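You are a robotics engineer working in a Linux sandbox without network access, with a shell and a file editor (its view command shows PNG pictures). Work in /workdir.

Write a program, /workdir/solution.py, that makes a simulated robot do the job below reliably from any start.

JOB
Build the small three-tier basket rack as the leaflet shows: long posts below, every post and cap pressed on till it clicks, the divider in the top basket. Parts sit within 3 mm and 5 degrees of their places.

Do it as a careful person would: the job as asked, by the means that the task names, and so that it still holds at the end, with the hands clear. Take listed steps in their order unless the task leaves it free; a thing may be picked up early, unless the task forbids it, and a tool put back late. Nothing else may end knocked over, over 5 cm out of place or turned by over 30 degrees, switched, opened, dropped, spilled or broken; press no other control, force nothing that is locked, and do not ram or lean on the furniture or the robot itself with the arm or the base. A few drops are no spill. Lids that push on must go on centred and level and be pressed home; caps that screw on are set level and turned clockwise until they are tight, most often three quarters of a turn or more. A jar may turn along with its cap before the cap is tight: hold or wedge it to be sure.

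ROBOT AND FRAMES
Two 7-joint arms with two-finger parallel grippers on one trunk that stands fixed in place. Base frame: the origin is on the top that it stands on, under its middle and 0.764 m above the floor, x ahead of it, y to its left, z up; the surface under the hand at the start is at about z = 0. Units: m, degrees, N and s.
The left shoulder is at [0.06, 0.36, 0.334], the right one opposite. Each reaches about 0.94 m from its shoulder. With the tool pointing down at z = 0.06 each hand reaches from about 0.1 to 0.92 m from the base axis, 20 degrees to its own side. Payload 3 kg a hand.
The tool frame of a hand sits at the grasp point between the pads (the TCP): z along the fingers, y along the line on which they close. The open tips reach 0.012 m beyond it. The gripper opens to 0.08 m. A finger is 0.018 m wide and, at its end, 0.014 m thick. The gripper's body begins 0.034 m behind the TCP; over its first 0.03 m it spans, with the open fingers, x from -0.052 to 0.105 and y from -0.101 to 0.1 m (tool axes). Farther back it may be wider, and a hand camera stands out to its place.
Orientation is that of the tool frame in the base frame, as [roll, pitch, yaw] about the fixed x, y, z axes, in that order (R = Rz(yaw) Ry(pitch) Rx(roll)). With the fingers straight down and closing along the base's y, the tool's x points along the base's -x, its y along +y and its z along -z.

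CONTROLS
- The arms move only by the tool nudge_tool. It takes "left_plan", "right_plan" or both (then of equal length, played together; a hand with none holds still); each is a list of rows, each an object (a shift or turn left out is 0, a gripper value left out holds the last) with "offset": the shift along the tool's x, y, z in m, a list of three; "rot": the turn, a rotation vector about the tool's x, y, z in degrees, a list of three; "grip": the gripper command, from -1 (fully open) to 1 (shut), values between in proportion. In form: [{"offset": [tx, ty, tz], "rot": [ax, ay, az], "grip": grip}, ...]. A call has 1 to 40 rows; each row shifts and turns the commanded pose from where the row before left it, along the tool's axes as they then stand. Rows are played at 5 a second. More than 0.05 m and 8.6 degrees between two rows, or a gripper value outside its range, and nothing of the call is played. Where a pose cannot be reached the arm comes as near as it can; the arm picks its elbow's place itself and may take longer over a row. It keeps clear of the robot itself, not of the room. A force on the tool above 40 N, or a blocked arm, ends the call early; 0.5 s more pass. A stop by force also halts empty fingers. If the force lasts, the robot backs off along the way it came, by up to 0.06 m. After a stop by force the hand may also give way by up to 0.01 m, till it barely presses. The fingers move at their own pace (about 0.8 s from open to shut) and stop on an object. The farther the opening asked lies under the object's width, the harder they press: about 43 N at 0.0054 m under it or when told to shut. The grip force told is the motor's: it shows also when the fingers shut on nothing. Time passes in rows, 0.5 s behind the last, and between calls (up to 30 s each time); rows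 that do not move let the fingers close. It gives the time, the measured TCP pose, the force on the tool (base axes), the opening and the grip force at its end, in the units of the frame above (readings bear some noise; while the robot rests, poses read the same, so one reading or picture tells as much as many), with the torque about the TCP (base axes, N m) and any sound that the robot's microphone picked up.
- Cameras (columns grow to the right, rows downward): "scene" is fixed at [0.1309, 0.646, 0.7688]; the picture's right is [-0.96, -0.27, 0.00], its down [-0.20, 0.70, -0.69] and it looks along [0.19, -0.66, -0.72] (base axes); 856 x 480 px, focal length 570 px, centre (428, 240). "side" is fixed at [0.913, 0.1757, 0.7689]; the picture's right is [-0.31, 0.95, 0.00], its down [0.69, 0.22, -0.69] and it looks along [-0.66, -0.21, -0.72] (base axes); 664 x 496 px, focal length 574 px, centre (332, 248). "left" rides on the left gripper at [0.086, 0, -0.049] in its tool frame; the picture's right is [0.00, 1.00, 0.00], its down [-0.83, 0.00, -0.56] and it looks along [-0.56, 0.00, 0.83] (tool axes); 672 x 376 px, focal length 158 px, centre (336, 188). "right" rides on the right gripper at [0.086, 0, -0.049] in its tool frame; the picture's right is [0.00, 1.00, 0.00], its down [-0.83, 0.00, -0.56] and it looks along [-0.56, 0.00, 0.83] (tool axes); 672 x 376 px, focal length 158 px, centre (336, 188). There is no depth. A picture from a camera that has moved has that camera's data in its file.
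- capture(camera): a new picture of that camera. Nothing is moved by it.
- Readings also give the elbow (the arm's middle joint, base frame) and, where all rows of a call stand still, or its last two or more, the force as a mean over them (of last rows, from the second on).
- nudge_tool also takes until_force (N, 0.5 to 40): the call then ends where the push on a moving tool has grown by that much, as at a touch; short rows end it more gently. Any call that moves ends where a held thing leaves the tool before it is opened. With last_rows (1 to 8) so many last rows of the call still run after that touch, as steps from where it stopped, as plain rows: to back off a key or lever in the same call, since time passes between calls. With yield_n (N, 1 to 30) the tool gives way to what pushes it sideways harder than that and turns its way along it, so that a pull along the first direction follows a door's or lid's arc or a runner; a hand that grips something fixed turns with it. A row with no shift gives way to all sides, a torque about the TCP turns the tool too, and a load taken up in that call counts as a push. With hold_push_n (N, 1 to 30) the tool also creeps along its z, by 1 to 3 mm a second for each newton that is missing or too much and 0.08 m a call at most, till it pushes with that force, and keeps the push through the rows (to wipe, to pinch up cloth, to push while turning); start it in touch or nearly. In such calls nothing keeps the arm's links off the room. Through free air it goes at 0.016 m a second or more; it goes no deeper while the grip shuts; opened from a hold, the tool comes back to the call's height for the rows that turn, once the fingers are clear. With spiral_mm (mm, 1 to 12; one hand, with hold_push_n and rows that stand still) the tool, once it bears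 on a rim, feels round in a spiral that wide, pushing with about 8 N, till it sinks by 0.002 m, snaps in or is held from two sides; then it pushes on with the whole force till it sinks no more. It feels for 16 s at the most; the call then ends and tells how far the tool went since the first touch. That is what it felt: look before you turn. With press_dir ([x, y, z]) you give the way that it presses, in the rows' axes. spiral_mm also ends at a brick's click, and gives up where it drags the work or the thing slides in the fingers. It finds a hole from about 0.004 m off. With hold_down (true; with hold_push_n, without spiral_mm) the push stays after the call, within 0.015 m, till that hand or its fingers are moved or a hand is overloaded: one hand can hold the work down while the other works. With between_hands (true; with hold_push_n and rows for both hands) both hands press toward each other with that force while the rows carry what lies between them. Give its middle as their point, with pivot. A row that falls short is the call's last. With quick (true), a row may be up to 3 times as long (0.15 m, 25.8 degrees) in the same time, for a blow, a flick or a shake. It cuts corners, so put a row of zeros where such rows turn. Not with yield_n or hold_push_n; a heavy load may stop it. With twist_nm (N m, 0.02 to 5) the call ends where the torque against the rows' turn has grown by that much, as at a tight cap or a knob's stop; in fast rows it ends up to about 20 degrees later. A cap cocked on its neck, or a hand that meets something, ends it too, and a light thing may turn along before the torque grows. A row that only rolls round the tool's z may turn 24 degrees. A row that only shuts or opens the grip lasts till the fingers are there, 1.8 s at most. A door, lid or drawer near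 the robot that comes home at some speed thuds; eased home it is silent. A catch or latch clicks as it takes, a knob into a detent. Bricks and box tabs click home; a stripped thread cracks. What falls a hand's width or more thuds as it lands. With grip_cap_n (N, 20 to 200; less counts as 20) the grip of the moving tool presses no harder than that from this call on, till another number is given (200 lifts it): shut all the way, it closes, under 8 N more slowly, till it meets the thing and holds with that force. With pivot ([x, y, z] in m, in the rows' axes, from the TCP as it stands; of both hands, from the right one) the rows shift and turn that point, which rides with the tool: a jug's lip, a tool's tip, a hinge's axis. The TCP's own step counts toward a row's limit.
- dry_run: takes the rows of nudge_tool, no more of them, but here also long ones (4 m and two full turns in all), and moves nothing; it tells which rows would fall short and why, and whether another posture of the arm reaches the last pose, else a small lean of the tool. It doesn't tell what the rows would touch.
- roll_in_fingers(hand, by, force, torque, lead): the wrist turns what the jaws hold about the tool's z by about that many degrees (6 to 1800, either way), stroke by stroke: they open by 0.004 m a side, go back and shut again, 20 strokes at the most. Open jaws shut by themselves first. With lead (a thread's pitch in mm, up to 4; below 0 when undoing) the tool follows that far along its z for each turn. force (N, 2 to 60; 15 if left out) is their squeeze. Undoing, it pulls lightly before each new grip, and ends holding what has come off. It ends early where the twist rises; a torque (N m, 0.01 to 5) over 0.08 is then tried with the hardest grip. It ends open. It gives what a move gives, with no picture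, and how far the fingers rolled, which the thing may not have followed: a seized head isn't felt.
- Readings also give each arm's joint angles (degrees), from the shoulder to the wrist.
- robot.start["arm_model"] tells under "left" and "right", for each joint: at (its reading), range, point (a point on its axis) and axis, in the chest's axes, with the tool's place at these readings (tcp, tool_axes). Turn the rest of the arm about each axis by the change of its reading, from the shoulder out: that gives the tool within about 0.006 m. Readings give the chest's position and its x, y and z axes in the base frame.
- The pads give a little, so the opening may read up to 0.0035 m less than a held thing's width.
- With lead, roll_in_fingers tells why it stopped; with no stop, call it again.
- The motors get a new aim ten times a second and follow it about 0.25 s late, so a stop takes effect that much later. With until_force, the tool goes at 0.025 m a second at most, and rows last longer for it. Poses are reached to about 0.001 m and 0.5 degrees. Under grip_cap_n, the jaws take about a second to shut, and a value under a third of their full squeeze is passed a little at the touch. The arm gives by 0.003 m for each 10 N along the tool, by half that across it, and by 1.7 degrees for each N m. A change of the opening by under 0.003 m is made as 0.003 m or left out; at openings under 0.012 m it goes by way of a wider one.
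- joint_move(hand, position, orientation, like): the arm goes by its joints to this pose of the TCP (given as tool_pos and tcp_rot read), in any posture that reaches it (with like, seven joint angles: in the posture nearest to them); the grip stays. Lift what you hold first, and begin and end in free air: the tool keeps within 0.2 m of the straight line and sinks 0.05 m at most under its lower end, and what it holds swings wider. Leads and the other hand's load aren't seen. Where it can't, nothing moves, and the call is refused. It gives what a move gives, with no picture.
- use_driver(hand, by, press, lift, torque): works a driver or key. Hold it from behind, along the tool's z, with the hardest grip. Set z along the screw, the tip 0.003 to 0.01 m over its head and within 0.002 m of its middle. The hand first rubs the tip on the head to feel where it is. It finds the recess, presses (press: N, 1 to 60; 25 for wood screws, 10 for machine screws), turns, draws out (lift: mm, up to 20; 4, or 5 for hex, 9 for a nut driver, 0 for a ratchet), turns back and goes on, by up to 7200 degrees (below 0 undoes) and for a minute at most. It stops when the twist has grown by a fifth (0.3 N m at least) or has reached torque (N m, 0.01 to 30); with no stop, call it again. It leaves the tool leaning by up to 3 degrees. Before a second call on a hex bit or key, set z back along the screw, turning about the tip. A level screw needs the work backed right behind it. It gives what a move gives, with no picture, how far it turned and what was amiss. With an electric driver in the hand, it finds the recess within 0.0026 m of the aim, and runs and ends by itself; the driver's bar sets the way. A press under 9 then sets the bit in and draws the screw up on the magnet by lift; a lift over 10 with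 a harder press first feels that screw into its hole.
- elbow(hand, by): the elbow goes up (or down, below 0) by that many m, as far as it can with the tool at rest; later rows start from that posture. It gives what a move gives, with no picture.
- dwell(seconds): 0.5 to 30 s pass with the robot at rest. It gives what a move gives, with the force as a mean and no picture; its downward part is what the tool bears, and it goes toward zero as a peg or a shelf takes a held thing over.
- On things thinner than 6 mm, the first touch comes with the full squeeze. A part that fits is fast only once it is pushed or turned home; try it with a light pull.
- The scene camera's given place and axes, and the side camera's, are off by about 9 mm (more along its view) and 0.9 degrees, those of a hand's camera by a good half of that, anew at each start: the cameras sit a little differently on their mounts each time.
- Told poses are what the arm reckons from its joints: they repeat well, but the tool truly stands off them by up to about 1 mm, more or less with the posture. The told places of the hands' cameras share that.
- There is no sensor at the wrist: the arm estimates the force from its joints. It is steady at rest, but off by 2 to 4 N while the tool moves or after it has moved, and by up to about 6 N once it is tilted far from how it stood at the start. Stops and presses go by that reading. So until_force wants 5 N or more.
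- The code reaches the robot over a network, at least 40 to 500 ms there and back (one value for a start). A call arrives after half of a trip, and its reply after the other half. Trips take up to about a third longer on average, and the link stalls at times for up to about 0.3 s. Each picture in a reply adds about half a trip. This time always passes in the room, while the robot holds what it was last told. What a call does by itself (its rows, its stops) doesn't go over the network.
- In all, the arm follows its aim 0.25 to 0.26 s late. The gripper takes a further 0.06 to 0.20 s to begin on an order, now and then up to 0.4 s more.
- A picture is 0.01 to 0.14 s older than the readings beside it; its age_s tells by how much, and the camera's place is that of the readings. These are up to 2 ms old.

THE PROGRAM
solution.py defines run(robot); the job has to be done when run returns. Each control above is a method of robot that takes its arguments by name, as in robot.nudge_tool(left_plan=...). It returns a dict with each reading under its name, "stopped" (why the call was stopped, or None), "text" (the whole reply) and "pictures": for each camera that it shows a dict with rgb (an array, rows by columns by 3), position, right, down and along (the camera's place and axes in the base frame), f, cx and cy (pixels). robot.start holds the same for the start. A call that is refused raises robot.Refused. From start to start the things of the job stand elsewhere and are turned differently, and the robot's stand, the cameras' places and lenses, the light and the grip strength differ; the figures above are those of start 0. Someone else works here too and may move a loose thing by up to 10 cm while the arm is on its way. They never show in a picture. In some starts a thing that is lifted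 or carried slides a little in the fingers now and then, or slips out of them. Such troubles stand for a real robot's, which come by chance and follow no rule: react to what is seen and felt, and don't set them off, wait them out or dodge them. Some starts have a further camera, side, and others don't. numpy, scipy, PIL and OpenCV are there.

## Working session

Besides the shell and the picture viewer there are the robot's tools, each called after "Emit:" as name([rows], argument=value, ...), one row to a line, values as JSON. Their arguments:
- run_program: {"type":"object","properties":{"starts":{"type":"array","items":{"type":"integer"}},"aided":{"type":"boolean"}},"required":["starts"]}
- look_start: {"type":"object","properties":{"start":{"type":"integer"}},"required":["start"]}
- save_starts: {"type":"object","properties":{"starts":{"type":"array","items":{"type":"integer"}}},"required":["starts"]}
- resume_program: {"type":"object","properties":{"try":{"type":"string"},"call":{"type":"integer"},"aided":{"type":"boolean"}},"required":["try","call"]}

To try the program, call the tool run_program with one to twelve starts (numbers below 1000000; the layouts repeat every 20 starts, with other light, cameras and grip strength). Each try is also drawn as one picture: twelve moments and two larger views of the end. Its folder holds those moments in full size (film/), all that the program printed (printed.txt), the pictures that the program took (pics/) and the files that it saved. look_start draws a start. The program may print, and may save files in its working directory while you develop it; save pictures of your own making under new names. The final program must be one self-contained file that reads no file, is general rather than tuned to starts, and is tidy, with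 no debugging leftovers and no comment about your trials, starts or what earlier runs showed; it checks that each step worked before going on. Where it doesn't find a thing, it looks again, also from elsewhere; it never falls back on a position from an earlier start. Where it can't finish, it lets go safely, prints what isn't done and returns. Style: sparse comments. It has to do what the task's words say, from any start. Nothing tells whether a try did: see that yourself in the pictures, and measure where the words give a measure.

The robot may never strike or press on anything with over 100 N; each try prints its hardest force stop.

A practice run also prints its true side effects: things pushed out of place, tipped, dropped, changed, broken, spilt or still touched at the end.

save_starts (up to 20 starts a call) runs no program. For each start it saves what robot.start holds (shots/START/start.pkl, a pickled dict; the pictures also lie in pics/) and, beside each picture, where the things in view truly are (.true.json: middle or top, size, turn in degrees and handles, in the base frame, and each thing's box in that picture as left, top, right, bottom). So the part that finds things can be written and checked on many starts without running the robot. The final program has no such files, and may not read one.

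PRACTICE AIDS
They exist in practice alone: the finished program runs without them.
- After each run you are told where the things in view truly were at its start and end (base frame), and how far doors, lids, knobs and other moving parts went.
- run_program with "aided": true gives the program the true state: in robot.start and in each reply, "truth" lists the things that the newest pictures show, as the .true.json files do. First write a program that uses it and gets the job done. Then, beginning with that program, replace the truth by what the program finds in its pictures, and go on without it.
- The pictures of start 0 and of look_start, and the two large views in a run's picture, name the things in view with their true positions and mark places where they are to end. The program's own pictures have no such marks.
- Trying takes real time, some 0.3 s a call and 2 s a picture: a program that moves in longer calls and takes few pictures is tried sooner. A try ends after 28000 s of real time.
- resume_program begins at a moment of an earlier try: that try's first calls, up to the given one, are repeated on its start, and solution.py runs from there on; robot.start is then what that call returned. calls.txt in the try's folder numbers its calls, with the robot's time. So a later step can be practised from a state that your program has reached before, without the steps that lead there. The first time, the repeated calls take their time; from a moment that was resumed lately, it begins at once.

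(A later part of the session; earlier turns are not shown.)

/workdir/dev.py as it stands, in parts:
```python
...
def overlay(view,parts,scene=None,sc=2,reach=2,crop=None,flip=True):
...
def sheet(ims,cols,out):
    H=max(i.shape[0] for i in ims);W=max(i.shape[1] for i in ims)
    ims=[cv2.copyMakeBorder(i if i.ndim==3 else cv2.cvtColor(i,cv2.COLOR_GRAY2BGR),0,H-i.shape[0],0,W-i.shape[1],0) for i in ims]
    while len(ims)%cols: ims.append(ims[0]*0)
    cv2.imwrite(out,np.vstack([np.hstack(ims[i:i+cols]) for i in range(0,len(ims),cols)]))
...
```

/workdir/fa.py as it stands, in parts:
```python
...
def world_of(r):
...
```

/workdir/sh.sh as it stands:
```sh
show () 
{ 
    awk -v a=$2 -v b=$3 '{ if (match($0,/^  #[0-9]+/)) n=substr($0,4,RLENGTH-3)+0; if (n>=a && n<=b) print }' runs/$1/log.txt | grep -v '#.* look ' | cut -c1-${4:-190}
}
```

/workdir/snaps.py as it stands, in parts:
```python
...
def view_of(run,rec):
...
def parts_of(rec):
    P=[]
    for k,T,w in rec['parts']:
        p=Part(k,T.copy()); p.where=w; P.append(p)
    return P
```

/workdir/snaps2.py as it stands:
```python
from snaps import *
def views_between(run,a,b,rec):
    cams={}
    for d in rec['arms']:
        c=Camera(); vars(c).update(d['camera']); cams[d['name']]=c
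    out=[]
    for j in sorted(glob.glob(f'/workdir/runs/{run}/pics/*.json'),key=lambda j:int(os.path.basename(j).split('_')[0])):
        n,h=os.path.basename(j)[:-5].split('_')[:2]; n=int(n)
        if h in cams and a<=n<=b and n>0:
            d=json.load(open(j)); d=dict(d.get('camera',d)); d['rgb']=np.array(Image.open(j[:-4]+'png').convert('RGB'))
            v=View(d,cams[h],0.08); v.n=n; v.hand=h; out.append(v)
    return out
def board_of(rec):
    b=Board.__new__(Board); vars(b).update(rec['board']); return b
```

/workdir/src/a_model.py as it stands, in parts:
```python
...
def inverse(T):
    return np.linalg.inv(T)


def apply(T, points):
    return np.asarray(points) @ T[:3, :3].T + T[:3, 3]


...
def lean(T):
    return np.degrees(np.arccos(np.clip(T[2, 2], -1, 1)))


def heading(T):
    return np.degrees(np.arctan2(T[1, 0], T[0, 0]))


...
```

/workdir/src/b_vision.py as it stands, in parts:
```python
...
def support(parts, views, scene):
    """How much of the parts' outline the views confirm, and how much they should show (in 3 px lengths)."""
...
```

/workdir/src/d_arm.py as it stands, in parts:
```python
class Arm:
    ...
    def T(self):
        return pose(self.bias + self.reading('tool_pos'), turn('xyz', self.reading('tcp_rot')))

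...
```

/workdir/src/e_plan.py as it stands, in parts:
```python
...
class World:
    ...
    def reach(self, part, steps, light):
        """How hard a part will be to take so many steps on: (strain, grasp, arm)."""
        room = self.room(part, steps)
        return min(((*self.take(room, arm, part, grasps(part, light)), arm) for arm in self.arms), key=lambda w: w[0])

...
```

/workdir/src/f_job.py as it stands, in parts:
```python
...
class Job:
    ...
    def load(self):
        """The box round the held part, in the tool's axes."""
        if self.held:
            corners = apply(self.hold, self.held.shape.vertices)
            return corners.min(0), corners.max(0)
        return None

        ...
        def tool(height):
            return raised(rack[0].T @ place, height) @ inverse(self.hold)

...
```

```bash
cd /workdir; cat fa.py; cat dev.py | head -60; cat snaps.py | head -60; cat e4.py; cat e3.py; cat y1.py; cat y2.py; cat ed.py
```

```text
from snaps import *
def world_of(r):
    st=pickle.load(open('shots/0/start.pkl','rb'))
    class L: reply=st
    arms=[]
    for d in r['arms']:
        a=Arm.__new__(Arm); vars(a).update(d); a.link=L; a.camera=Camera(); vars(a.camera).update(d['camera']); arms.append(a)
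    w=World(arms); w.board=Board.__new__(Board); vars(w.board).update(r['board']); w.to_do=r['to_do']
    for (k,T,where),x in zip(r['parts'],r['extra']):
        p=Part(k,T.copy()); vars(p).update(x); p.where=where; (w.rack if where=='rack' else w.loose).append(p)
    return w
if __name__=='__main__':
  for run,i in (('016_start7',102),('016_start8',104),('016_start11',95),('016_start4',91),('016_start10',88)):
    r=load(run)[i]; w=world_of(r); T=r['told']@inverse(CAMERA); T[2,3]=0.068 if 'trouble' in r['tag'] else 0.061; a=w.arms[0]
    q,J,A,room=a.solve([T]); print(run,'leaflet',show(difference(w.board.leaflet,np.eye(4))).round(),'q',q[0].round())
    R=w.room()
    for n,p in (('wrist',J[0,4]),('j7',J[0,6]),('heel',T[:3,3]-0.207*T[:3,2]),('fore.3',J[0,4]*.7+J[0,3]*.3)):
        print('   ',n,(p*1000).round(),'to parts',round(R.tree.query(p)[0]*1000),'to leaflet',round(-apply(inverse(w.board.leaflet),p)[0]*1000))
import glob, json, pickle, sys, time
exec(''.join(open(f).read() for f in sorted(glob.glob('/workdir/src/*.py'))))
np.set_printoptions(precision=2,suppress=True,linewidth=170)
NAMES={'small footed basket':'footed basket','small basket':'basket','long post':'long post','short post':'short post','post cap':'cap','basket divider':'divider'}
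def truth_parts(things):
    out=[]
    for t in things:
        k=NAMES.get(t['name'])
        if not k: continue
        x,y,z=t['centre']; f,top=t['foot_top_z']
        if k=='footed basket': T=pose((x,y,top-0.012),turn('z',t['yaw']))
        elif k=='basket': T=pose((x,y,top),turn('z',t['yaw']))
        elif k=='divider': T=pose((x,y,f),turn('z',t['yaw']+90))
        else: T=pose((x,y,f))
        out.append(Part(k,T))
    return out
def truth(s):
    th={}
    for f in glob.glob(f'/workdir/shots/{s%20}/pics/*.true.json'):
        for t in json.load(open(f))['things']: th[(t['name'],tuple(t['centre']))]=t
    return truth_parts(th.values())
def survey_views(s,run='007'):
    data=pickle.load(open(f'/workdir/runs/{run}_start{s}/survey.pkl','rb'))[0]
    cams={'left':Camera(),'right':Camera()}
    vs=[]
    for h,p,o in data:
        v=View(p,cams[h],o); v.hand=h; vs.append(v)
    return vs,cams
def overlay(view,parts,scene=None,sc=2,reach=2,crop=None,flip=True):
    im=cv2.resize(view.rgb[...,::-1].astype(np.uint8),None,fx=sc,fy=sc,interpolation=cv2.INTER_CUBIC)
    allp=[]
    for p in parts:
        e=Edges(view,p,scene or parts,reach)
        if not len(e.points): continue
        px=view.project(apply(p.T,e.points))[0]; allp.append(px)
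        for q,f,w,x in zip(px,e.found,e.weight,e.expected):
            c=(0,255,0) if w>0.3*x else (255,128,0)
            cv2.circle(im,tuple((((q+0.5)*sc-0.5)*16).round().astype(int)),10,c,-1,cv2.LINE_AA,4)
    if crop is not None:
        c=(view.project(np.array(crop[0]))[0]*sc).astype(int); r=crop[1]*sc
        im=cv2.copyMakeBorder(im,r,r,r,r,0); c=np.clip(c,0,[672*sc,376*sc]); im=im[c[1]:c[1]+2*r,c[0]:c[0]+2*r]
    return np.ascontiguousarray(im[::-1,::-1]) if flip else im
def sheet(ims,cols,out):
    H=max(i.shape[0] for i in ims);W=max(i.shape[1] for i in ims)
    ims=[cv2.copyMakeBorder(i if i.ndim==3 else cv2.cvtColor(i,cv2.COLOR_GRAY2BGR),0,H-i.shape[0],0,W-i.shape[1],0) for i in ims]
    while len(ims)%cols: ims.append(ims[0]*0)
    cv2.imwrite(out,np.vstack([np.hstack(ims[i:i+cols]) for i in range(0,len(ims),cols)]))
def show(d): return np.r_[d[:3]*1000,np.degrees(d[3:])]
def rectify(view,T,half=(0.02,0.02),res=0.0001,grid=0.005):
    xs=np.arange(-half[0],half[0]+res/2,res); ys=np.arange(-half[1],half[1]+res/2,res)
    X,Y=np.meshgrid(xs,ys); px=view.project(apply(T,np.stack([X,Y,0*X],-1)))[0]
    im=np.clip(view.read(view.rgb,px,cv2.INTER_CUBIC),0,255)[...,::-1].astype(np.uint8).copy()
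    if grid:
        for x in np.arange(-round(half[0]/grid),round(half[0]/grid)+1)*grid:
            for y in np.arange(-round(half[1]/grid),round(half[1]/grid)+1)*grid:
                cv2.circle(im,(int(round((x+half[0])/res)),int(round((y+half[1])/res))),2 if x==0 and y==0 else 1,(255,255,0),-1)
    return im
from dev import *
from PIL import Image
import os
def load(run):
    out=[]
    with open(f'/workdir/runs/{run}/snaps.pkl','rb') as f:
        while True:
            try: out.append(pickle.load(f))
            except EOFError: return out
def view_of(run,rec):
    best=None
    for j in glob.glob(f'/workdir/runs/{run}/pics/*_{rec["hand"]}.json'):
        d=json.load(open(j)); d=d.get('camera',d)
        e=np.linalg.norm(np.array(d['position'])-rec['told'][:3,3])+1e-6*abs(int(os.path.basename(j).split('_')[0])-rec['n'])
        if best is None or e<best[0]: best=(e,j,d)
    e,j,d=best; d=dict(d); d['rgb']=np.array(Image.open(j[:-4]+'png').convert('RGB'))
    c=Camera(); c.seat=rec['seat']; c.wood=rec['wood']
    v=View(d,c,rec['opening']); v.file=j; return v
def parts_of(rec):
    P=[]
    for k,T,w in rec['parts']:
        p=Part(k,T.copy()); p.where=w; P.append(p)
    return P

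NAMES={'small footed basket':'footed basket','small basket':'basket','long post':'long post','short post':'short post','post cap':'cap','basket divider':'divider'}
def truth_parts(things):
    out=[]
    for t in things:
        k=NAMES.get(t['name'])
        if not k: continue
        x,y,z=t['centre']; f,top=t['foot_top_z']
        if k=='footed basket': T=pose((x,y,top-0.012),turn('z',t['yaw']))
        elif k=='basket': T=pose((x,y,top),turn('z',t['yaw']))
        elif k=='divider': T=pose((x,y,f),turn('z',t['yaw']+90))
        else: T=pose((x,y,f))
        out.append(Part(k,T)); out[-1].tilt=t.get('tilt',0)
    return out
def _run(robot):
    j = Job(robot); _S['job'] = j; W = j.world
    for a in W.arms: j.park(a)
    def truth(): return truth_parts(robot.capture(camera='scene')['truth'])
    P = truth(); P += [p for p in truth_parts(robot.start['truth']) if all(np.linalg.norm(p.middle - q.middle) > 0.005 for q in P)]
    D = sorted([p for p in P if p.kind == 'long post'], key=lambda p: p.T[1, 3]); F = [p for p in P if p.kind == 'footed basket'][0]
    a = np.degrees(np.arctan2(*(D[-1].T[:2, 3] - D[0].T[:2, 3])[::-1])) - 90
    b = W.board = Board.__new__(Board); b.T = pose(D[0].T[:3, 3], turn('z', a)) @ pose((0.086, -0.165, 0)); b.half = np.array([0.168, 0.377])
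    st = np.linspace(-1, 1, 15); b.top = apply(b.T, [(x * b.half[0], y * b.half[1], 0) for x in st for y in st]); b.leaflet = b.behind(0.015, 30, 0)
    W.rack = [F]; W.loose = [p for p in P if p is not F]; OPENING['basket'] = 0.038; out = []
    def G(deep):
        return [(pose((x, 0.058, -0.016) if deep else (x, 0.0635, 0.001), turn('x', -WALL_SLOPE) @ pointing(yaw)), abs(x) * 20) for x in (0, -0.025, 0.025) for yaw in (0, 180)] + \
               [(pose((0.0899, 0, -0.016) if deep else (0.0954, 0, 0.001), turn('y', WALL_SLOPE) @ pointing(yaw)), 3) for yaw in (90, -90)]
    for deep in (1, 1, 1, 1, 1, 1, 0, 0, 0, 0):
        ways = [(*W.take(W.room(p), arm, p, G(deep)), arm, p) for arm in W.arms for p in W.loose if p.kind == 'basket' and p.tilt < 2]
        if not ways: break
        c, g, arm, p = min(ways, key=lambda w: w[0] + 3 * (w[2] is not j.arm and j.arm is not None))
        if not np.isfinite(c): out.append('none'); continue
        j.use(arm); goal = p.T @ g; log('take basket', deep, c, g[:3, 3]); ws = []
        try:
            j.travel(raised(goal, 0.045), 0.038); arm.settle(raised(goal, 0.035), 0.001); arm.sink(0.035, 9); arm.settle(goal, 0.001); arm.grip(0); ws.append(arm.opening)
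            arm.move(raised(goal, 0.03)); ws.append(arm.opening); arm.move(raised(goal, 0.17)); ws.append(arm.opening)
            if not out: arm.look()
            arm.move(shifted(goal, (-0.03, 0.05, 0.17))); arm.move(raised(goal, 0.17)); ws.append(arm.opening)
            arm.move(raised(goal, 0.01)); arm.sink(0.012, 6, step=0.002); arm.ease(); arm.grip(0.038); arm.rise(0.05); res = 'ok'
        except Trouble as e:
            res = 'DROP' if 'left the tool' in str(e) else str(e)[:40]; arm.aim = arm.T; arm.rise(0.06)
        q = min([q for q in truth() if q.kind == 'basket'] or [p], key=lambda q: np.linalg.norm(q.middle - p.middle))
        moved = np.linalg.norm(q.middle - p.middle)
        if moved > 0.12: moved = -1e-3
        else: p.T, p.tilt = q.T, q.tilt
        out.append(f"{'deep' if deep else 'lip'}{'S' if abs(g[0, 3]) > 0.05 else ''} w{ws[0] * 1000 if ws else 0:.1f}-{ws[-1] * 1000 if ws else 0:.1f} {res} {moved * 1000:.0f}")
    open('out.txt', 'w').write('; '.join(out))
def _run(robot):
    j = Job(robot); _S['job'] = j; j.survey(); w = j.world; P = places(); fallen = []
    for kind, step in (('long post', 0), ('long post', 0), ('cap', 4), ('short post', 2), ('short post', 2), ('cap', 4), ('divider', 5), ('cap', 4), ('basket', 1)):
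        try:
            w.to_do = [P[step]]; m = w.next_move(j.arm)
            if not m: log('no move', kind); continue
            j.take(m); _D['rows'] = int(_rng.integers(1, 16))
            _, k, spin = w.put(w.room(m.part), j.arm, kind, [w.rack[0].T @ T for T in P[step][1]], inverse(j.hold))
            j.travel(raised(w.rack[0].T @ P[step][1][k] @ spin, ENTRY[kind] + 0.016) @ inverse(j.hold))
            _D['rows'] = 0; j.arm.move(raised(j.arm.aim, 0.001))
        except Trouble as e:
            log('  note', e)
        at = j.arm.T[:3, 3]; j.back_off(); r = robot.dwell(seconds=3); _S['n'] += 1
        print(kind, 'let go near', _mm(at).round())
    w.to_do = P; n = _S['n']
    views = [v for arm in w.arms for v in j.tour(arm)]
    truth = {(t['name'], tuple(t['centre'])): t for v in views for t in v.truth or ()}
    _snap('final'); pickle.dump((n, list(truth.values())), open('truth.pkl', 'wb'))
from snaps import *
ims=[]
for a in sys.argv[1:]:
    run,ns=a.split(':'); R=load(run)
    for n in map(int,ns.split(',')):
        r=[r for r in R if r['n']==n][0]; v=view_of(run,r); P=parts_of(r); held=[p for p in P if p.where=='held']
        h=held[0]; c=apply(v.tool,(0,0,0.008))
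        T=inverse(v.tool)@h.T
        print(n,'foot in tool',(T[:3,3]*1000).round(1),'axis',T[:3,2].round(3),'world lean',round(lean(h.T),1),'tool pitch',round(np.degrees(np.arcsin(-v.tool[2,0])),1),'share',round(share([h],[v],P),2))
        ims.append(overlay(v,[p for p in P if p.where!='loose'],P,sc=3,crop=(c,60)))
sheet(ims,4,'v/y1.png')
from snaps2 import *
run=sys.argv[1]; R=load(run); ims=[]
for n in map(int,sys.argv[2:]):
    r=[r for r in R if r['n']==n][0]; v=view_of(run,r); P=parts_of(r)
    ims.append(overlay(v,P,P,sc=1))
sheet(ims,2,'v/y2.png')
def sub(f,a,b):
    s=open(f).read(); assert s.count(a)==1,(f,a,s.count(a)); open(f,'w').write(s.replace(a,b))
def between(f,a,b,new):
    s=open(f).read(); assert s.count(a)==1,(f,a,s.count(a)); i=s.index(a); j=s.index(b,i+1) if b else len(s)
    open(f,'w').write(s[:i]+new+s[j:])
```

```bash
cd /workdir; python3 lg.py 021 40 45 49 57
```

```text
== 021_start40
upd missing [] 
#91 take cap R c1.4 put_down s 
#112 take long post R c1.7 s s ok 
#138 take long post R c2.2 s s ok 
#159 take long post R c2.7 s s ok 
#183 take long post R c3.2 s s ok 
#212 press_pair *snap *snap 
#244 press_pair *snap *snap 
#272 take basket R c2.5 s s s  adopt basket apart 1.3 [-0.6 -0.2 -0.8 -0.1 -0.2] ok 
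#314 take cap R c1.4 put_down s 
#337 take cap R c1.8 put_down s 
#361 take short post L c2.7 s s *snap ok 
#402 take short post L c2.7 s s *snap ok 
#435 take short post L c2.8 s s *snap ok 
#467 take short post L c3.5 s s s *snap ok 
#511 take basket L c4.3 s s s  adopt basket apart 1.0 [ 0.2  0.4 -0.4  0.   0.5] ok 
#560 take cap L c3.4 s s *snap ok 
#588 take cap L c3.7 s s *snap ok 
#627 take cap R c4.3 s s *snap ok 
#663 take cap L c5.4 s s *snap ok 
#698 take divider L c4.6 s s  adopt divider apart 2.0 [ 0.9 -0.1  1.4 -0.3  0.3] ok
end ['  #746 t1134 l']
== 021_start45
upd missing [] 
#92 take cap R c0.9 put_down s 
#111 take cap R c1.8 put_down s 
#137 take cap L c3.0 
#151 TROUBLE in take: the fingers met something at the cap 
#164 take long post R c2.1 s s ok 
#190 take long post R c2.2 s s ok 
#217 take long post R c2.7 s s ok 
#245 take long post R c3.2 s s ok 
#277 press_pair *snap *snap 
#309 press_pair *snap *snap 
#338 take basket R c2.7 s s s  adopt basket apart 1.3 [-0.3  0.8 -0.6 -0.2  0. ] ok 
#384 take cap R c1.7 put_down s 
#408 take cap R c1.8 put_down s 
#431 take short post L c2.7 s s *snap ok 
#476 take short post L c2.7 s s *snap ok 
#500 take short post L c2.8 s s *snap ok 
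#534 take short post L c3.5 s s *snap ok 
#566 take basket L c4.2 s 
#585 TROUBLE in mount: the basket is not in the fingers upd missing ['basket'] upd missing ['basket'] upd missing ['basket'] upd missing ['basket'] upd missing ['basket'] 
Traceback (most recent call last): 
RuntimeError: development time limit
end ['  #971 t1634 r']
== 021_start49
upd missing [] 
#95 take cap L c2.1 
#106 TROUBLE in take: the cap is no longer where it was 
#118 take long post R c2.2 s s ok 
#150 take long post R c2.2 s s ok 
#175 take long post R c2.8 s s ok 
#197 take long post R c3.2 s s ok 
#227 press_pair *snap *snap 
#257 press_pair *snap *snap 
#288 take basket R c2.5 s s s  adopt basket apart 1.2 [-0.3  0.  -0.6 -0.2 -0.2] ok 
#330 take cap L c1.6 put_down s 
#358 take cap R c1.8 put_down s 
#385 take cap L c2.1 put_down s 
#411 take short post L c2.3 s s *snap ok 
#445 take short post L c2.6 s s *snap ok 
#479 take short post L c2.8 s s *snap ok 
#515 take short post L c3.4 s s s s 
#560 TROUBLE in mount: the left hand met something s[4.5, -0.0, -2.5, 0.1, 2.9, 0.1] s[-3.0, -0.1, 1.4, -0.1, -2.8, -0.0] s s 
#584 TROUBLE in mount: the left hand met something s[5.1, 0.2, -2.6, 0.1, 3.6, 0.0] s[-3.3, -0.3, 2.0, -0.1, -3.0, -0.0] s put_down s 
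#634 take short post R c2.9 s s s *snap ok 
#690 take basket R c3.8 s s s  adopt basket apart 1.2 [-0.4 -0.1 -0.5 -0.2 -0.2] ok 
#729 take cap R c3.8 s s *snap ok 
#759 take cap L c3.8 s s s *snap ok 
#809 take cap L c3.8 s s *snap ok
end ['  #909 t1543 l']
== 021_start57
upd missing [] 
#88 take cap L c1.4 put_down s 
#116 take long post R c2.2 s s ok 
#149 take long post R c2.3 s s ok 
#177 take long post R c2.9 s s ok 
#205 take long post R c4.2 s s s s s s s s 
#293 TROUBLE in mount: the right hand met something s[2.5, -0.3, 0.5, 0.4, 2.1, 0.1] s s s s s s s s s s s s ok 
#385 press_pair *snap *snap 
#412 press_pair *snap *snap 
#446 take basket R c3.0 s[0.2, -0.0, 3.3, -0.8, 3.1, -0.2] s s  adopt basket apart 1.1 [0.4 0.4 0.2 0.1 0.4] ok 
#494 take cap L c1.1 put_down *thud [#513 stopped in row 4 (left hand): the held thing left the tool; the commanded pose is now the ] 
#513 TROUBLE in put_down: left arm: stopped in row 4 (left hand): the held thing left the tool; the commanded pose is now the measured one upd missing [] 
#598 take cap R c2.7 put_down s 
#621 take cap R c3.4 put_down s 
#640 take cap L c5.6 put_down s 
#667 take short post L c2.2 s s *snap ok 
#701 take short post L c2.7 s[1.9, -0.5, -1.5, 0.6, 2.0, 0.0] s s[1.8, -0.0, -0.1, 0.0, 1.5, 0.0] s[5.5, 0.5, -0.4, -0.4, 5.2, 0.1] s *snap ok 
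#767 take short post L c2.8 s[0.4, 1.8, 1.9, -0.3, 0.4, 0.0] 
#779 TROUBLE in mount: the rack is no longer where it was s[0.8, 0.8, -6.5, -0.4, 1.0, -0.0] s[2.4, -0.2, -3.6, -0.3, 2.6, -0.0] s[2.3, -0.6, 0.7, 0.2, 2.3, -0.1] s s *thud ok 
#817 take short post L c2.0 s s *snap ok 
#850 press_pair 
#857 TROUBLE in press_pair: the short post is not under the fingers upd missing [] 
#960 press_pair 
#969 TROUBLE in press_pair: the short post is not under the fingers 
#993 press_pair 
#1005 TROUBLE in press_pair: the short post is not under the fingers 
#1027 press_pair 
#1040 TROUBLE in press_pair: the short post is not under the fingers 
Traceback (most recent call last): 
RuntimeError: development time limit
end ['  #1046 t1650 ']
```

```bash
cd /workdir; cat runs/021_start49/printed.txt; grep -n 'parts\|take' runs/021_start49/log.txt | tail -8 | cut -c1-400; . ./sh.sh; show 021_start49 835 909 170 | tail -50
```

```text
Looking again: the cap is no longer where it was.
Looking again: the left hand met something.
Looking again: the left hand met something.
Looking again: no cap is within reach.
Looking again: no cap is within reach.
Looking again: no cap is within reach.
Looking again: no cap is within reach.
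Looking again: no cap is within reach.
Looking again: no cap is within reach.
Not done: cap (1), divider (1).
cpu 158 calls 909
527:take short post [ 260.4 -246.    49.8] left cost 2.6 yaw -123 pitch 0
570:take short post [ 260.4 -295.9   50.1] left cost 2.8 yaw -129 pitch 0
615:take short post [ 260.4 -145.8   50.2] left cost 3.4 yaw -151 pitch -30
766:take short post [384.1 279.   50.4] right cost 2.9 yaw 123 pitch -0
833:take basket [ 421.7 -245.6   32.2] right cost 3.8 yaw 12 pitch -0
882:take cap [300.8 300.2  20. ] right cost 3.8 yaw 58 pitch -10
921:take cap [420.3 258.9  20.4] left cost 3.8 yaw -57 pitch 0
982:take cap [460.1 239.5  20.1] left cost 3.8 yaw -130 pitch -10
  #862 t1447 l9 [316.1 -65.7 268.7] F[-1.  -1.1 -0.9] w79.6  [ 42  -4  17 134   2  50 -92] 
  #863 t1450 l9 [316.  -66.  268.6] F[-0.8 -2.1 -1. ] w79.6  [  44   -4   15  134    1   50 -152] 
update 
  rack [307.8  17.6  60.5] 87.1 lean 0.1 share 0.76 views 3
back_off 
  #865 t1453 l3 [315.5 -65.7 300.8] F[ 0.7 -1.9 -0.5] w79.6   
  #866 t1456 l12 [315.8 -66.1 289.5] F[ 0.5 -0.4 -0.1] w79.6  [ 39  -6  20 132   2  54 -67] 
  #867 t1459 l11 [315.8 -66.  279.2] F[-0.1 -0.3 -0.6] w79.6  [ 35  -5  24 132   3  53  10] 
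  #868 t1460 ljoint_move [315.8 -66.  279.3] F[-0.6 -0.1 -1.1] w79.6  [ 43  -5  16 132   2  53  10] 
  #869 t1463 l11 [315.9 -65.8 269.9] F[-0.7 -0.2 -0.7] w79.6  [ 39  -4  20 133   2  51  88] 
  #871 t1467 l9 [315.9 -66.1 295. ] F[-1.  -1.4 -1. ] w79.6  [ 41  -6  18 131   3  55  27] 
  #872 t1469 l9 [315.7 -66.  319.9] F[-0.5 -0.7 -1.7] w79.6  [ 44  -8  15 129   3  59 -33] 
  #874 t1472 l9 [316.  -66.2 295. ] F[ 0.5 -1.   0.9] w79.6  [ 47  -6  12 132   2  55 -92] 
  #875 t1475 l9 [315.5 -65.9 270.3] F[-0.2 -1.9  0.8] w79.6  [  49   -4   10  133    1   51 -152] 
update 
  rack [307.5  17.8  60.2] 87.1 lean 0.1 share 0.76 views 3
back_off 
  #877 t1478 l3 [315.6 -65.7 299.4] F[ 0.  -0.5 -0.7] w79.6   
  #878 t1481 l11 [315.9 -66.  289.7] F[ 0.3 -1.6 -0.5] w79.6  [ 44  -6  15 132   2  54 -72] 
  #879 t1484 l11 [315.6 -65.8 279.4] F[-1.4 -1.4  0.7] w79.6  [ 39  -5  19 133   2  52   7] 
  #880 t1487 l11 [315.9 -65.9 270.1] F[-0.3 -1.6 -0.4] w79.6  [ 35  -5  24 134   2  51  87] 
  #881 t1488 ljoint_move [315.9 -65.9 270. ] F[-0.3 -1.6 -0.4] w79.6  [ 35  -5  24 134   2  51  87] 
  #882 t1489 l2 [315.9 -65.9 270.1] F[-0.3 -1.6 -0.4] w79.6   
  #884 t1492 l9 [315.7 -65.4 295.4] F[-0.1 -0.7 -1.2] w79.6  [ 38  -7  21 132   3  54  27] 
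  #885 t1495 l9 [315.8 -66.1 320. ] F[ 0.  -0.9 -1.1] w79.6  [ 41  -8  17 130   3  58 -33] 
  #887 t1498 l9 [315.3 -65.9 295. ] F[-1.  -1.2  0.6] w79.6  [ 44  -6  14 131   2  55 -92] 
  #888 t1501 l9 [315.5 -66.  270.3] F[ 0.  -1.6  0. ] w79.6  [  46   -4   12  133    1   51 -152] 
update 
  rack [307.5  17.6  60.5] 87.2 lean 0.0 share 0.77 views 3
back_off 
  #890 t1504 l3 [315.7 -65.8 300. ] F[ 0.6 -1.5 -1.3] w79.6   
  #891 t1507 l11 [316.1 -66.  290.1] F[ 0.  -1.8 -1.4] w79.6  [ 42  -6  17 132   2  54 -72] 
  #892 t1510 l11 [315.8 -65.6 279.8] F[ 0.  -1.5  0.1] w79.6  [ 37  -6  22 133   2  52   7] 
  #893 t1513 l11 [315.9 -65.7 269.8] F[-1.2  0.2 -0.7] w79.6  [ 33  -5  26 133   3  51  87] 
  #894 t1514 ljoint_move [315.9 -65.7 270. ] F[-0.7 -0.1 -1.3] w79.6  [ 41  -4  18 133   2  51  88] 
  #895 t1516 l2 [315.9 -65.7 269.9] F[-0.8 -0.2 -1. ] w79.6   
  #897 t1519 l9 [315.9 -65.9 294.6] F[-0.3 -2.3 -1.2] w79.6  [ 43  -6  15 132   2  54  28] 
  #898 t1521 l9 [315.6 -65.5 319.6] F[-1.1 -3.2 -0.2] w79.6  [ 46  -8  12 130   2  58 -32] 
  #900 t1524 l9 [315.8 -65.8 294.4] F[-0.5 -1.7  0.7] w79.6  [ 49  -6  10 132   2  54 -92] 
  #901 t1527 l9 [315.6 -66.  270. ] F[-1.3 -0.9  0. ] w79.6  [  51   -4    8  133    1   51 -152] 
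update 
  rack [307.6  17.7  60.3] 87.1 lean 0.1 share 0.75 views 3
back_off 
  #903 t1530 l3 [315.6 -65.4 299.9] F[-0.6 -1.7 -1.6] w79.6   
  #904 t1532 l2 [315.6 -65.5 299.7] F[-0.6 -1.7 -1.6] w79.6   
  #905 t1535 l12 [343.9 178.  371.3] F[ 0.7 -2.1 -0.6] w79.6  [ 32 -40   0 150   0  70 -92] 
  #906 t1538 l11 [369.7 400.  436.1] F[-0.2 -1.5 -1.2] w79.6  [  1 -46  -6 144  -4  82 -50] 
  #907 t1541 l11 [395.4 621.5 500.2] F[-0.2 -2.3 -0.6] w79.6  [-23 -24 -12 118  -5  86  -3] 
  #908 t1542 l1 [399.7 620.9 500.4] F[ 0.  -2.  -1.7] w79.6   
  #909 t1543 ljoint_move [399.7 620.8 499.8] F[-0.3 -0.8 -0.4] w79.6  [ -1 -28 -28 118 -13  86   5] 
```

```bash
cd /workdir; cat > z1.py <<'E'
from fa import *
run='021_start49'; R=load(run)
for r in R:
    if r['tag'] in('take trouble','update','find') or r is R[-1]:
        print(r['tag'],r['n'],[((T[:3,3]*1000).round().astype(int).tolist(),round(lean(T)),x['cleared_at']) for (k,T,w),x in zip(r['parts'],r['extra']) if k=='cap' and w!='rack'], (r['parts'][0][1][:3,3]*1000).round())
w=world_of(R[-1]); w.holders=R[-1]['holders']; print(w.board.T[:3,3],w.board.half,heading(w.board.T),heading(w.rack[0].T))
c=[p for p in w.loose if p.kind=='cap'][0]
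print(apply(inverse(w.rack[0].T),c.middle),w.reach(c,0,True)[0],w.reach(c,0,False)[0])
E
python3 z1.py; ls runs/021_start49/
```

```text
find 96 [([449, 103, 9], 0, None), ([300, 179, 9], 0, None), ([439, -80, 10], 0, None), ([333, -107, 9], 0, None)] [310.  19.  60.]
take trouble 107 [([449, 103, 9], 0, None), ([300, 179, 9], 0, None), ([439, -80, 10], 0, None), ([333, -107, 9], 0, 4)] [310.  19.  60.]
update 119 [([449, 102, 9], 0, None), ([300, 179, 9], 0, None), ([439, -80, 10], 0, None), ([334, -107, 9], 0, 4)] [311.  19.  60.]
update 576 [([460, 240, 9], 0, 2), ([301, 301, 9], 0, 2), ([420, 259, 9], 0, 2), ([334, -107, 9], 0, 4)] [310.  18.  60.]
update 603 [([461, 240, 9], 0, 2), ([301, 301, 9], 0, 2), ([421, 259, 10], 0, 2), ([334, -107, 9], 0, 4)] [310.  18.  60.]
update 635 [([460, 239, 9], 0, 2), ([301, 300, 9], 0, 2), ([420, 259, 9], 0, 2), ([334, -107, 9], 0, 4)] [310.  18.  60.]
update 853 [([333, -107, 9], 0, 4)] [308.  18.  60.]
update 864 [([334, -107, 9], 0, 4)] [308.  18.  60.]
update 876 [([333, -107, 9], 0, 4)] [308.  18.  60.]
update 889 [([334, -107, 10], 0, 4)] [307.  18.  61.]
update 902 [([333, -107, 10], 0, 4)] [308.  18.  60.]
back_off 902 [([333, -107, 10], 0, 4)] [308.  18.  60.]
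[0.35 0.02 0.01] [0.17 0.38] 0.0 87.07011619145284
[-0.12 -0.03 -0.04] inf inf
calls.txt
film
film.png
log.txt
pics
printed.txt
snaps.pkl
solution.py
```

```bash
cd /workdir; python3 y2.py 021_start49 107; python3 - <<'E'
from snaps import *
run='021_start49'; r=[r for r in load(run) if r['n']==107][0]; v=view_of(run,r); P=parts_of(r)
c=[p for p in P if p.kind=='cap' and abs(p.T[1,3]+0.107)<0.01][0]
print(support([c],[v],P), v.tool[:3,3], v.T[:3,3])
sheet([overlay(v,P,P,sc=3,crop=(c.middle,80)),overlay(v,[],P,sc=3,crop=(c.middle,80))],2,'v/y1.png')
E
```

```text
(np.float64(0.0), np.float64(0.0)) [ 0.33 -0.11  0.06] [ 0.34 -0.02  0.1 ]
```

View /workdir/v/y1.png

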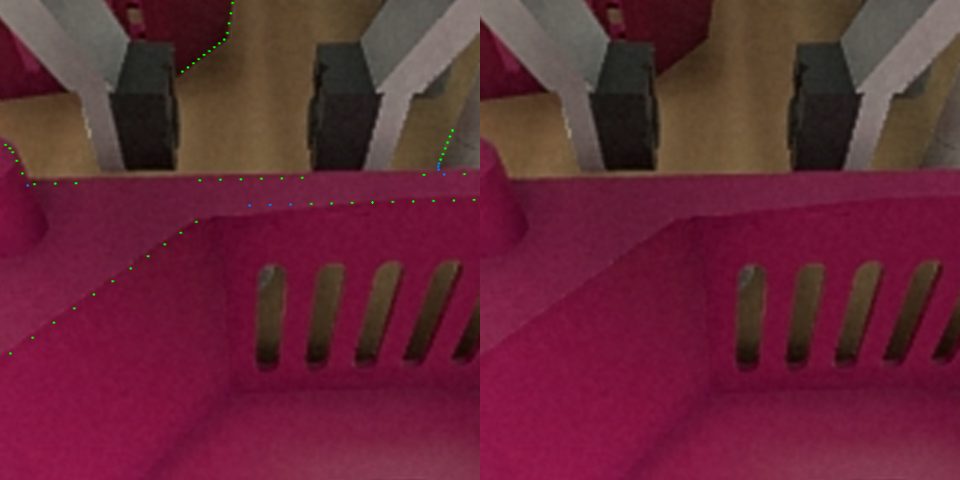

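```bash
cd /workdir; . ./sh.sh; show 021_start49 515 562 150; python3 y1.py 021_start49:$(python3 - <<'E'
from snaps import *
print(','.join(str(r['n']) for r in load('021_start49') if r['tag']=='sight' and 515<r['n']<590))
E
)
```

```text
  #515 t894 l6 [251.3 -66.7 266.9] F[-0.2 -1.  -2. ] w32.0   
  rack [309.6  18.6  59.9] 88.2 lean 0.1 share 0.65 views 1
  mounted short post clicked True rack [309.6  18.6  59.9] 88.2
take short post [ 260.4 -145.8   50.2] left cost 3.4 yaw -151 pitch -30
  #517 t898 l12 [ 255.8 -106.2  240.7] F[-0.8 -0.1 -1.6] w32.0  [ 53   8  16 121  -6  67  -9] 
  #518 t902 l12 [ 260.  -144.7  215. ] F[-1.6 -1.  -2.6] w32.0  [ 56  14  21 120 -38  63 -51] 
  #519 t903 l4 [ 259.4 -144.7  117.1] F[-2.8 -0.9 -1.5] w32.0   
  #521 t905 l1 [ 261.  -145.6  109.1] F[-1.5 -0.7 -1.7] w32.0   
  #522 t906 l1 [ 259.8 -145.   109.1] F[-1.6 -0.9 -0.9] w32.0   
  #523 t909 l12 [ 259.9 -144.8   63. ] F[-1.  -2.2 -3.3] w32.0 u9  
  #524 t910 l1 [ 259.9 -144.7   63. ] F[-1.  -2.1 -3.1] w15.0   
  #525 t912 l3 [ 260.2 -144.5   93.4] F[-1.2 -1.1 -2.4] w15.0   
mount 
  #526 t914 l8 [ 261.2 -144.6  310.3] F[-2.7 -2.5 -4.4] w15.0   
  #527 t917 l8 [259.9 -18.4 310.2] F[-2.7 -1.7 -1.5] w15.0   
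  #528 t919 l8 [257.3 107.5 310. ] F[-1.6 -2.  -2.5] w15.0   
  #529 t921 l4 [257.6 107.8 230.9] F[-2.3 -0.1 -1.6] w15.0   
  sight hold change [ 0.5  0.3 -0.7 -0.  -0.8 -0. ]
  rack [310.   18.4  60. ] 88.1 lean 0.0 share 0.82 views 1
  #531 t922 l1 [257.9 107.6 224.9] F[-0.8 -1.3 -1.1] w15.0   
  #532 t923 l1 [257.8 107.  217.5] F[-1.8 -2.5 -0.5] w15.0   
  #533 t924 l1 [257.9 106.8 218.6] F[-1.5 -1.8 -1.2] w15.0   
  #534 t925 l1 [259.  107.7 218.6] F[-1.1 -1.6 -0.8] w15.0   
  #535 t926 l1 [257.8 107.  217.5] F[-0.3 -1.1 -1.6] w15.0   
  #536 t927 l1 [258.9 107.6 218.7] F[-0.7 -1.4 -0.9] w15.0   
  #537 t928 l1 [257.7 107.2 217.3] F[-0.7 -1.7 -1.2] w15.0   
  #538 t930 l1 [258.5 107.6 218.5] F[-0.5 -1.3 -1.5] w15.0   
  #539 t933 l14 [258.5 107.4 214.4] F[ 0.2 -1.2 -0.6] w15.0 u6  stopped in row 12 (left hand): the force on the tool changed by as much as was asked; 
  #540 t934 l5 [258.3 107.5 234.1] F[-1.3 -0.4 -2.8] w15.0   
  #541 t936 l2 [258.3 107.6 230.3] F[-1.1 -1.7 -1.2] w15.0   
  sight hold change [ 1.5  0.  -1.3 -0.  -0.2 -0. ]
  rack [309.9  18.4  60. ] 88.2 lean 0.1 share 0.80 views 1
  #543 t937 l1 [258.6 107.1 222.6] F[-1.3 -1.9 -0.8] w15.0   
  #544 t938 l1 [258.6 107.1 217.1] F[-0.2 -1.6 -2.1] w15.0   
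  #545 t939 l1 [259.2 106.1 215.9] F[-0.2 -1.8 -2.4] w15.0   
  #546 t940 l1 [258.5 107.  216.2] F[-1.3  0.  -1. ] w15.0   
  #547 t943 l14 [258.5 106.8 214.5] F[-1.  -0.4  0.1] w15.0 u6  stopped in row 8 (left hand): the force on the tool changed by as much as was asked; t
  #548 t945 l5 [258.4 107.  234.5] F[-1.1 -2.  -2.6] w15.0   
  #549 t946 l2 [258.5 107.1 229.4] F[-1.3 -1.7 -2.6] w15.0   
  sight hold change [ 1.2 -0.  -1.   0.  -0.2  0. ]
  rack [309.8  18.6  60. ] 88.2 lean 0.1 share 0.82 views 1
  #551 t948 l1 [260.3 106.1 221.2] F[-2.2 -0.8 -1.5] w15.0   
  #552 t949 l1 [259.9 105.1 216.2] F[-0.6 -1.7  1.6] w15.0   
  #553 t950 l1 [260.  105.9 216. ] F[-1.8 -1.7  4.7] w15.0   
  #554 t951 l14 [259.9 105.2 216.2] F[-0.5 -1.1 -1.6] w15.0 u6  stopped in row 4 (left hand): the force on the tool changed by as much as was asked; t
  #555 t953 l5 [259.7 105.5 235.6] F[-1.5 -1.2 -2.5] w15.0   
  #556 t954 l2 [258.8 107.2 227.9] F[-0.7 -1.9 -0.2] w15.0   
  sight hold change [ 1.5  0.  -1.  -0.   0.1 -0. ]
  rack [309.8  18.4  60. ] 88.1 lean 0.1 share 0.82 views 1
  #558 t956 l1 [259.1 107.2 219.5] F[-1.9 -1.  -0.9] w15.0   
  #559 t957 l1 [258.5 106.  214.7] F[-2.9  0.3  3.1] w15.0   
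  #560 t958 l1 [259.1 106.3 214.5] F[-4.  -0.1 10.3] w15.0   
TROUBLE in mount: the left hand met something
back_off 
  #561 t960 l4 [258.5 106.7 251.7] F[-0.5 -1.7 -2.8] w15.0   
  #562 t963 l14 [315.  107.3 257.8] F[-0.8 -0.5 -1.3] w15.0  [ 27 -29  18 158  12  50  65] 
530 foot in tool [-26.1   0.3  45.9] axis [ 0.51 -0.   -0.86] world lean 0.7 tool pitch -30.1 share 0.71
542 foot in tool [-24.6   0.3  44.7] axis [ 0.52 -0.   -0.86] world lean 0.4 tool pitch -30.8 share 0.82
550 foot in tool [-23.4   0.3  43.7] axis [ 0.52 -0.   -0.85] world lean 0.2 tool pitch -31.1 share 0.88
557 foot in tool [-21.8   0.3  42.7] axis [ 0.52 -0.   -0.86] world lean 0.1 tool pitch -31.1 share 0.89
565 foot in tool [-17.3   0.3  40.2] axis [ 0.47  0.   -0.88] world lean 28.0 tool pitch -0.2 share 0.37
570 foot in tool [-20.3   0.1  41.6] axis [ 0.52  0.   -0.86] world lean 31.1 tool pitch 0.1 share 0.79
576 foot in tool [-20.6  -0.1  40.9] axis [ 0.53  0.   -0.85] world lean 31.6 tool pitch -0.1 share 0.23
582 foot in tool [-19.3   0.3  41. ] axis [ 0.52 -0.   -0.85] world lean 0.4 tool pitch -31.6 share 0.86
```

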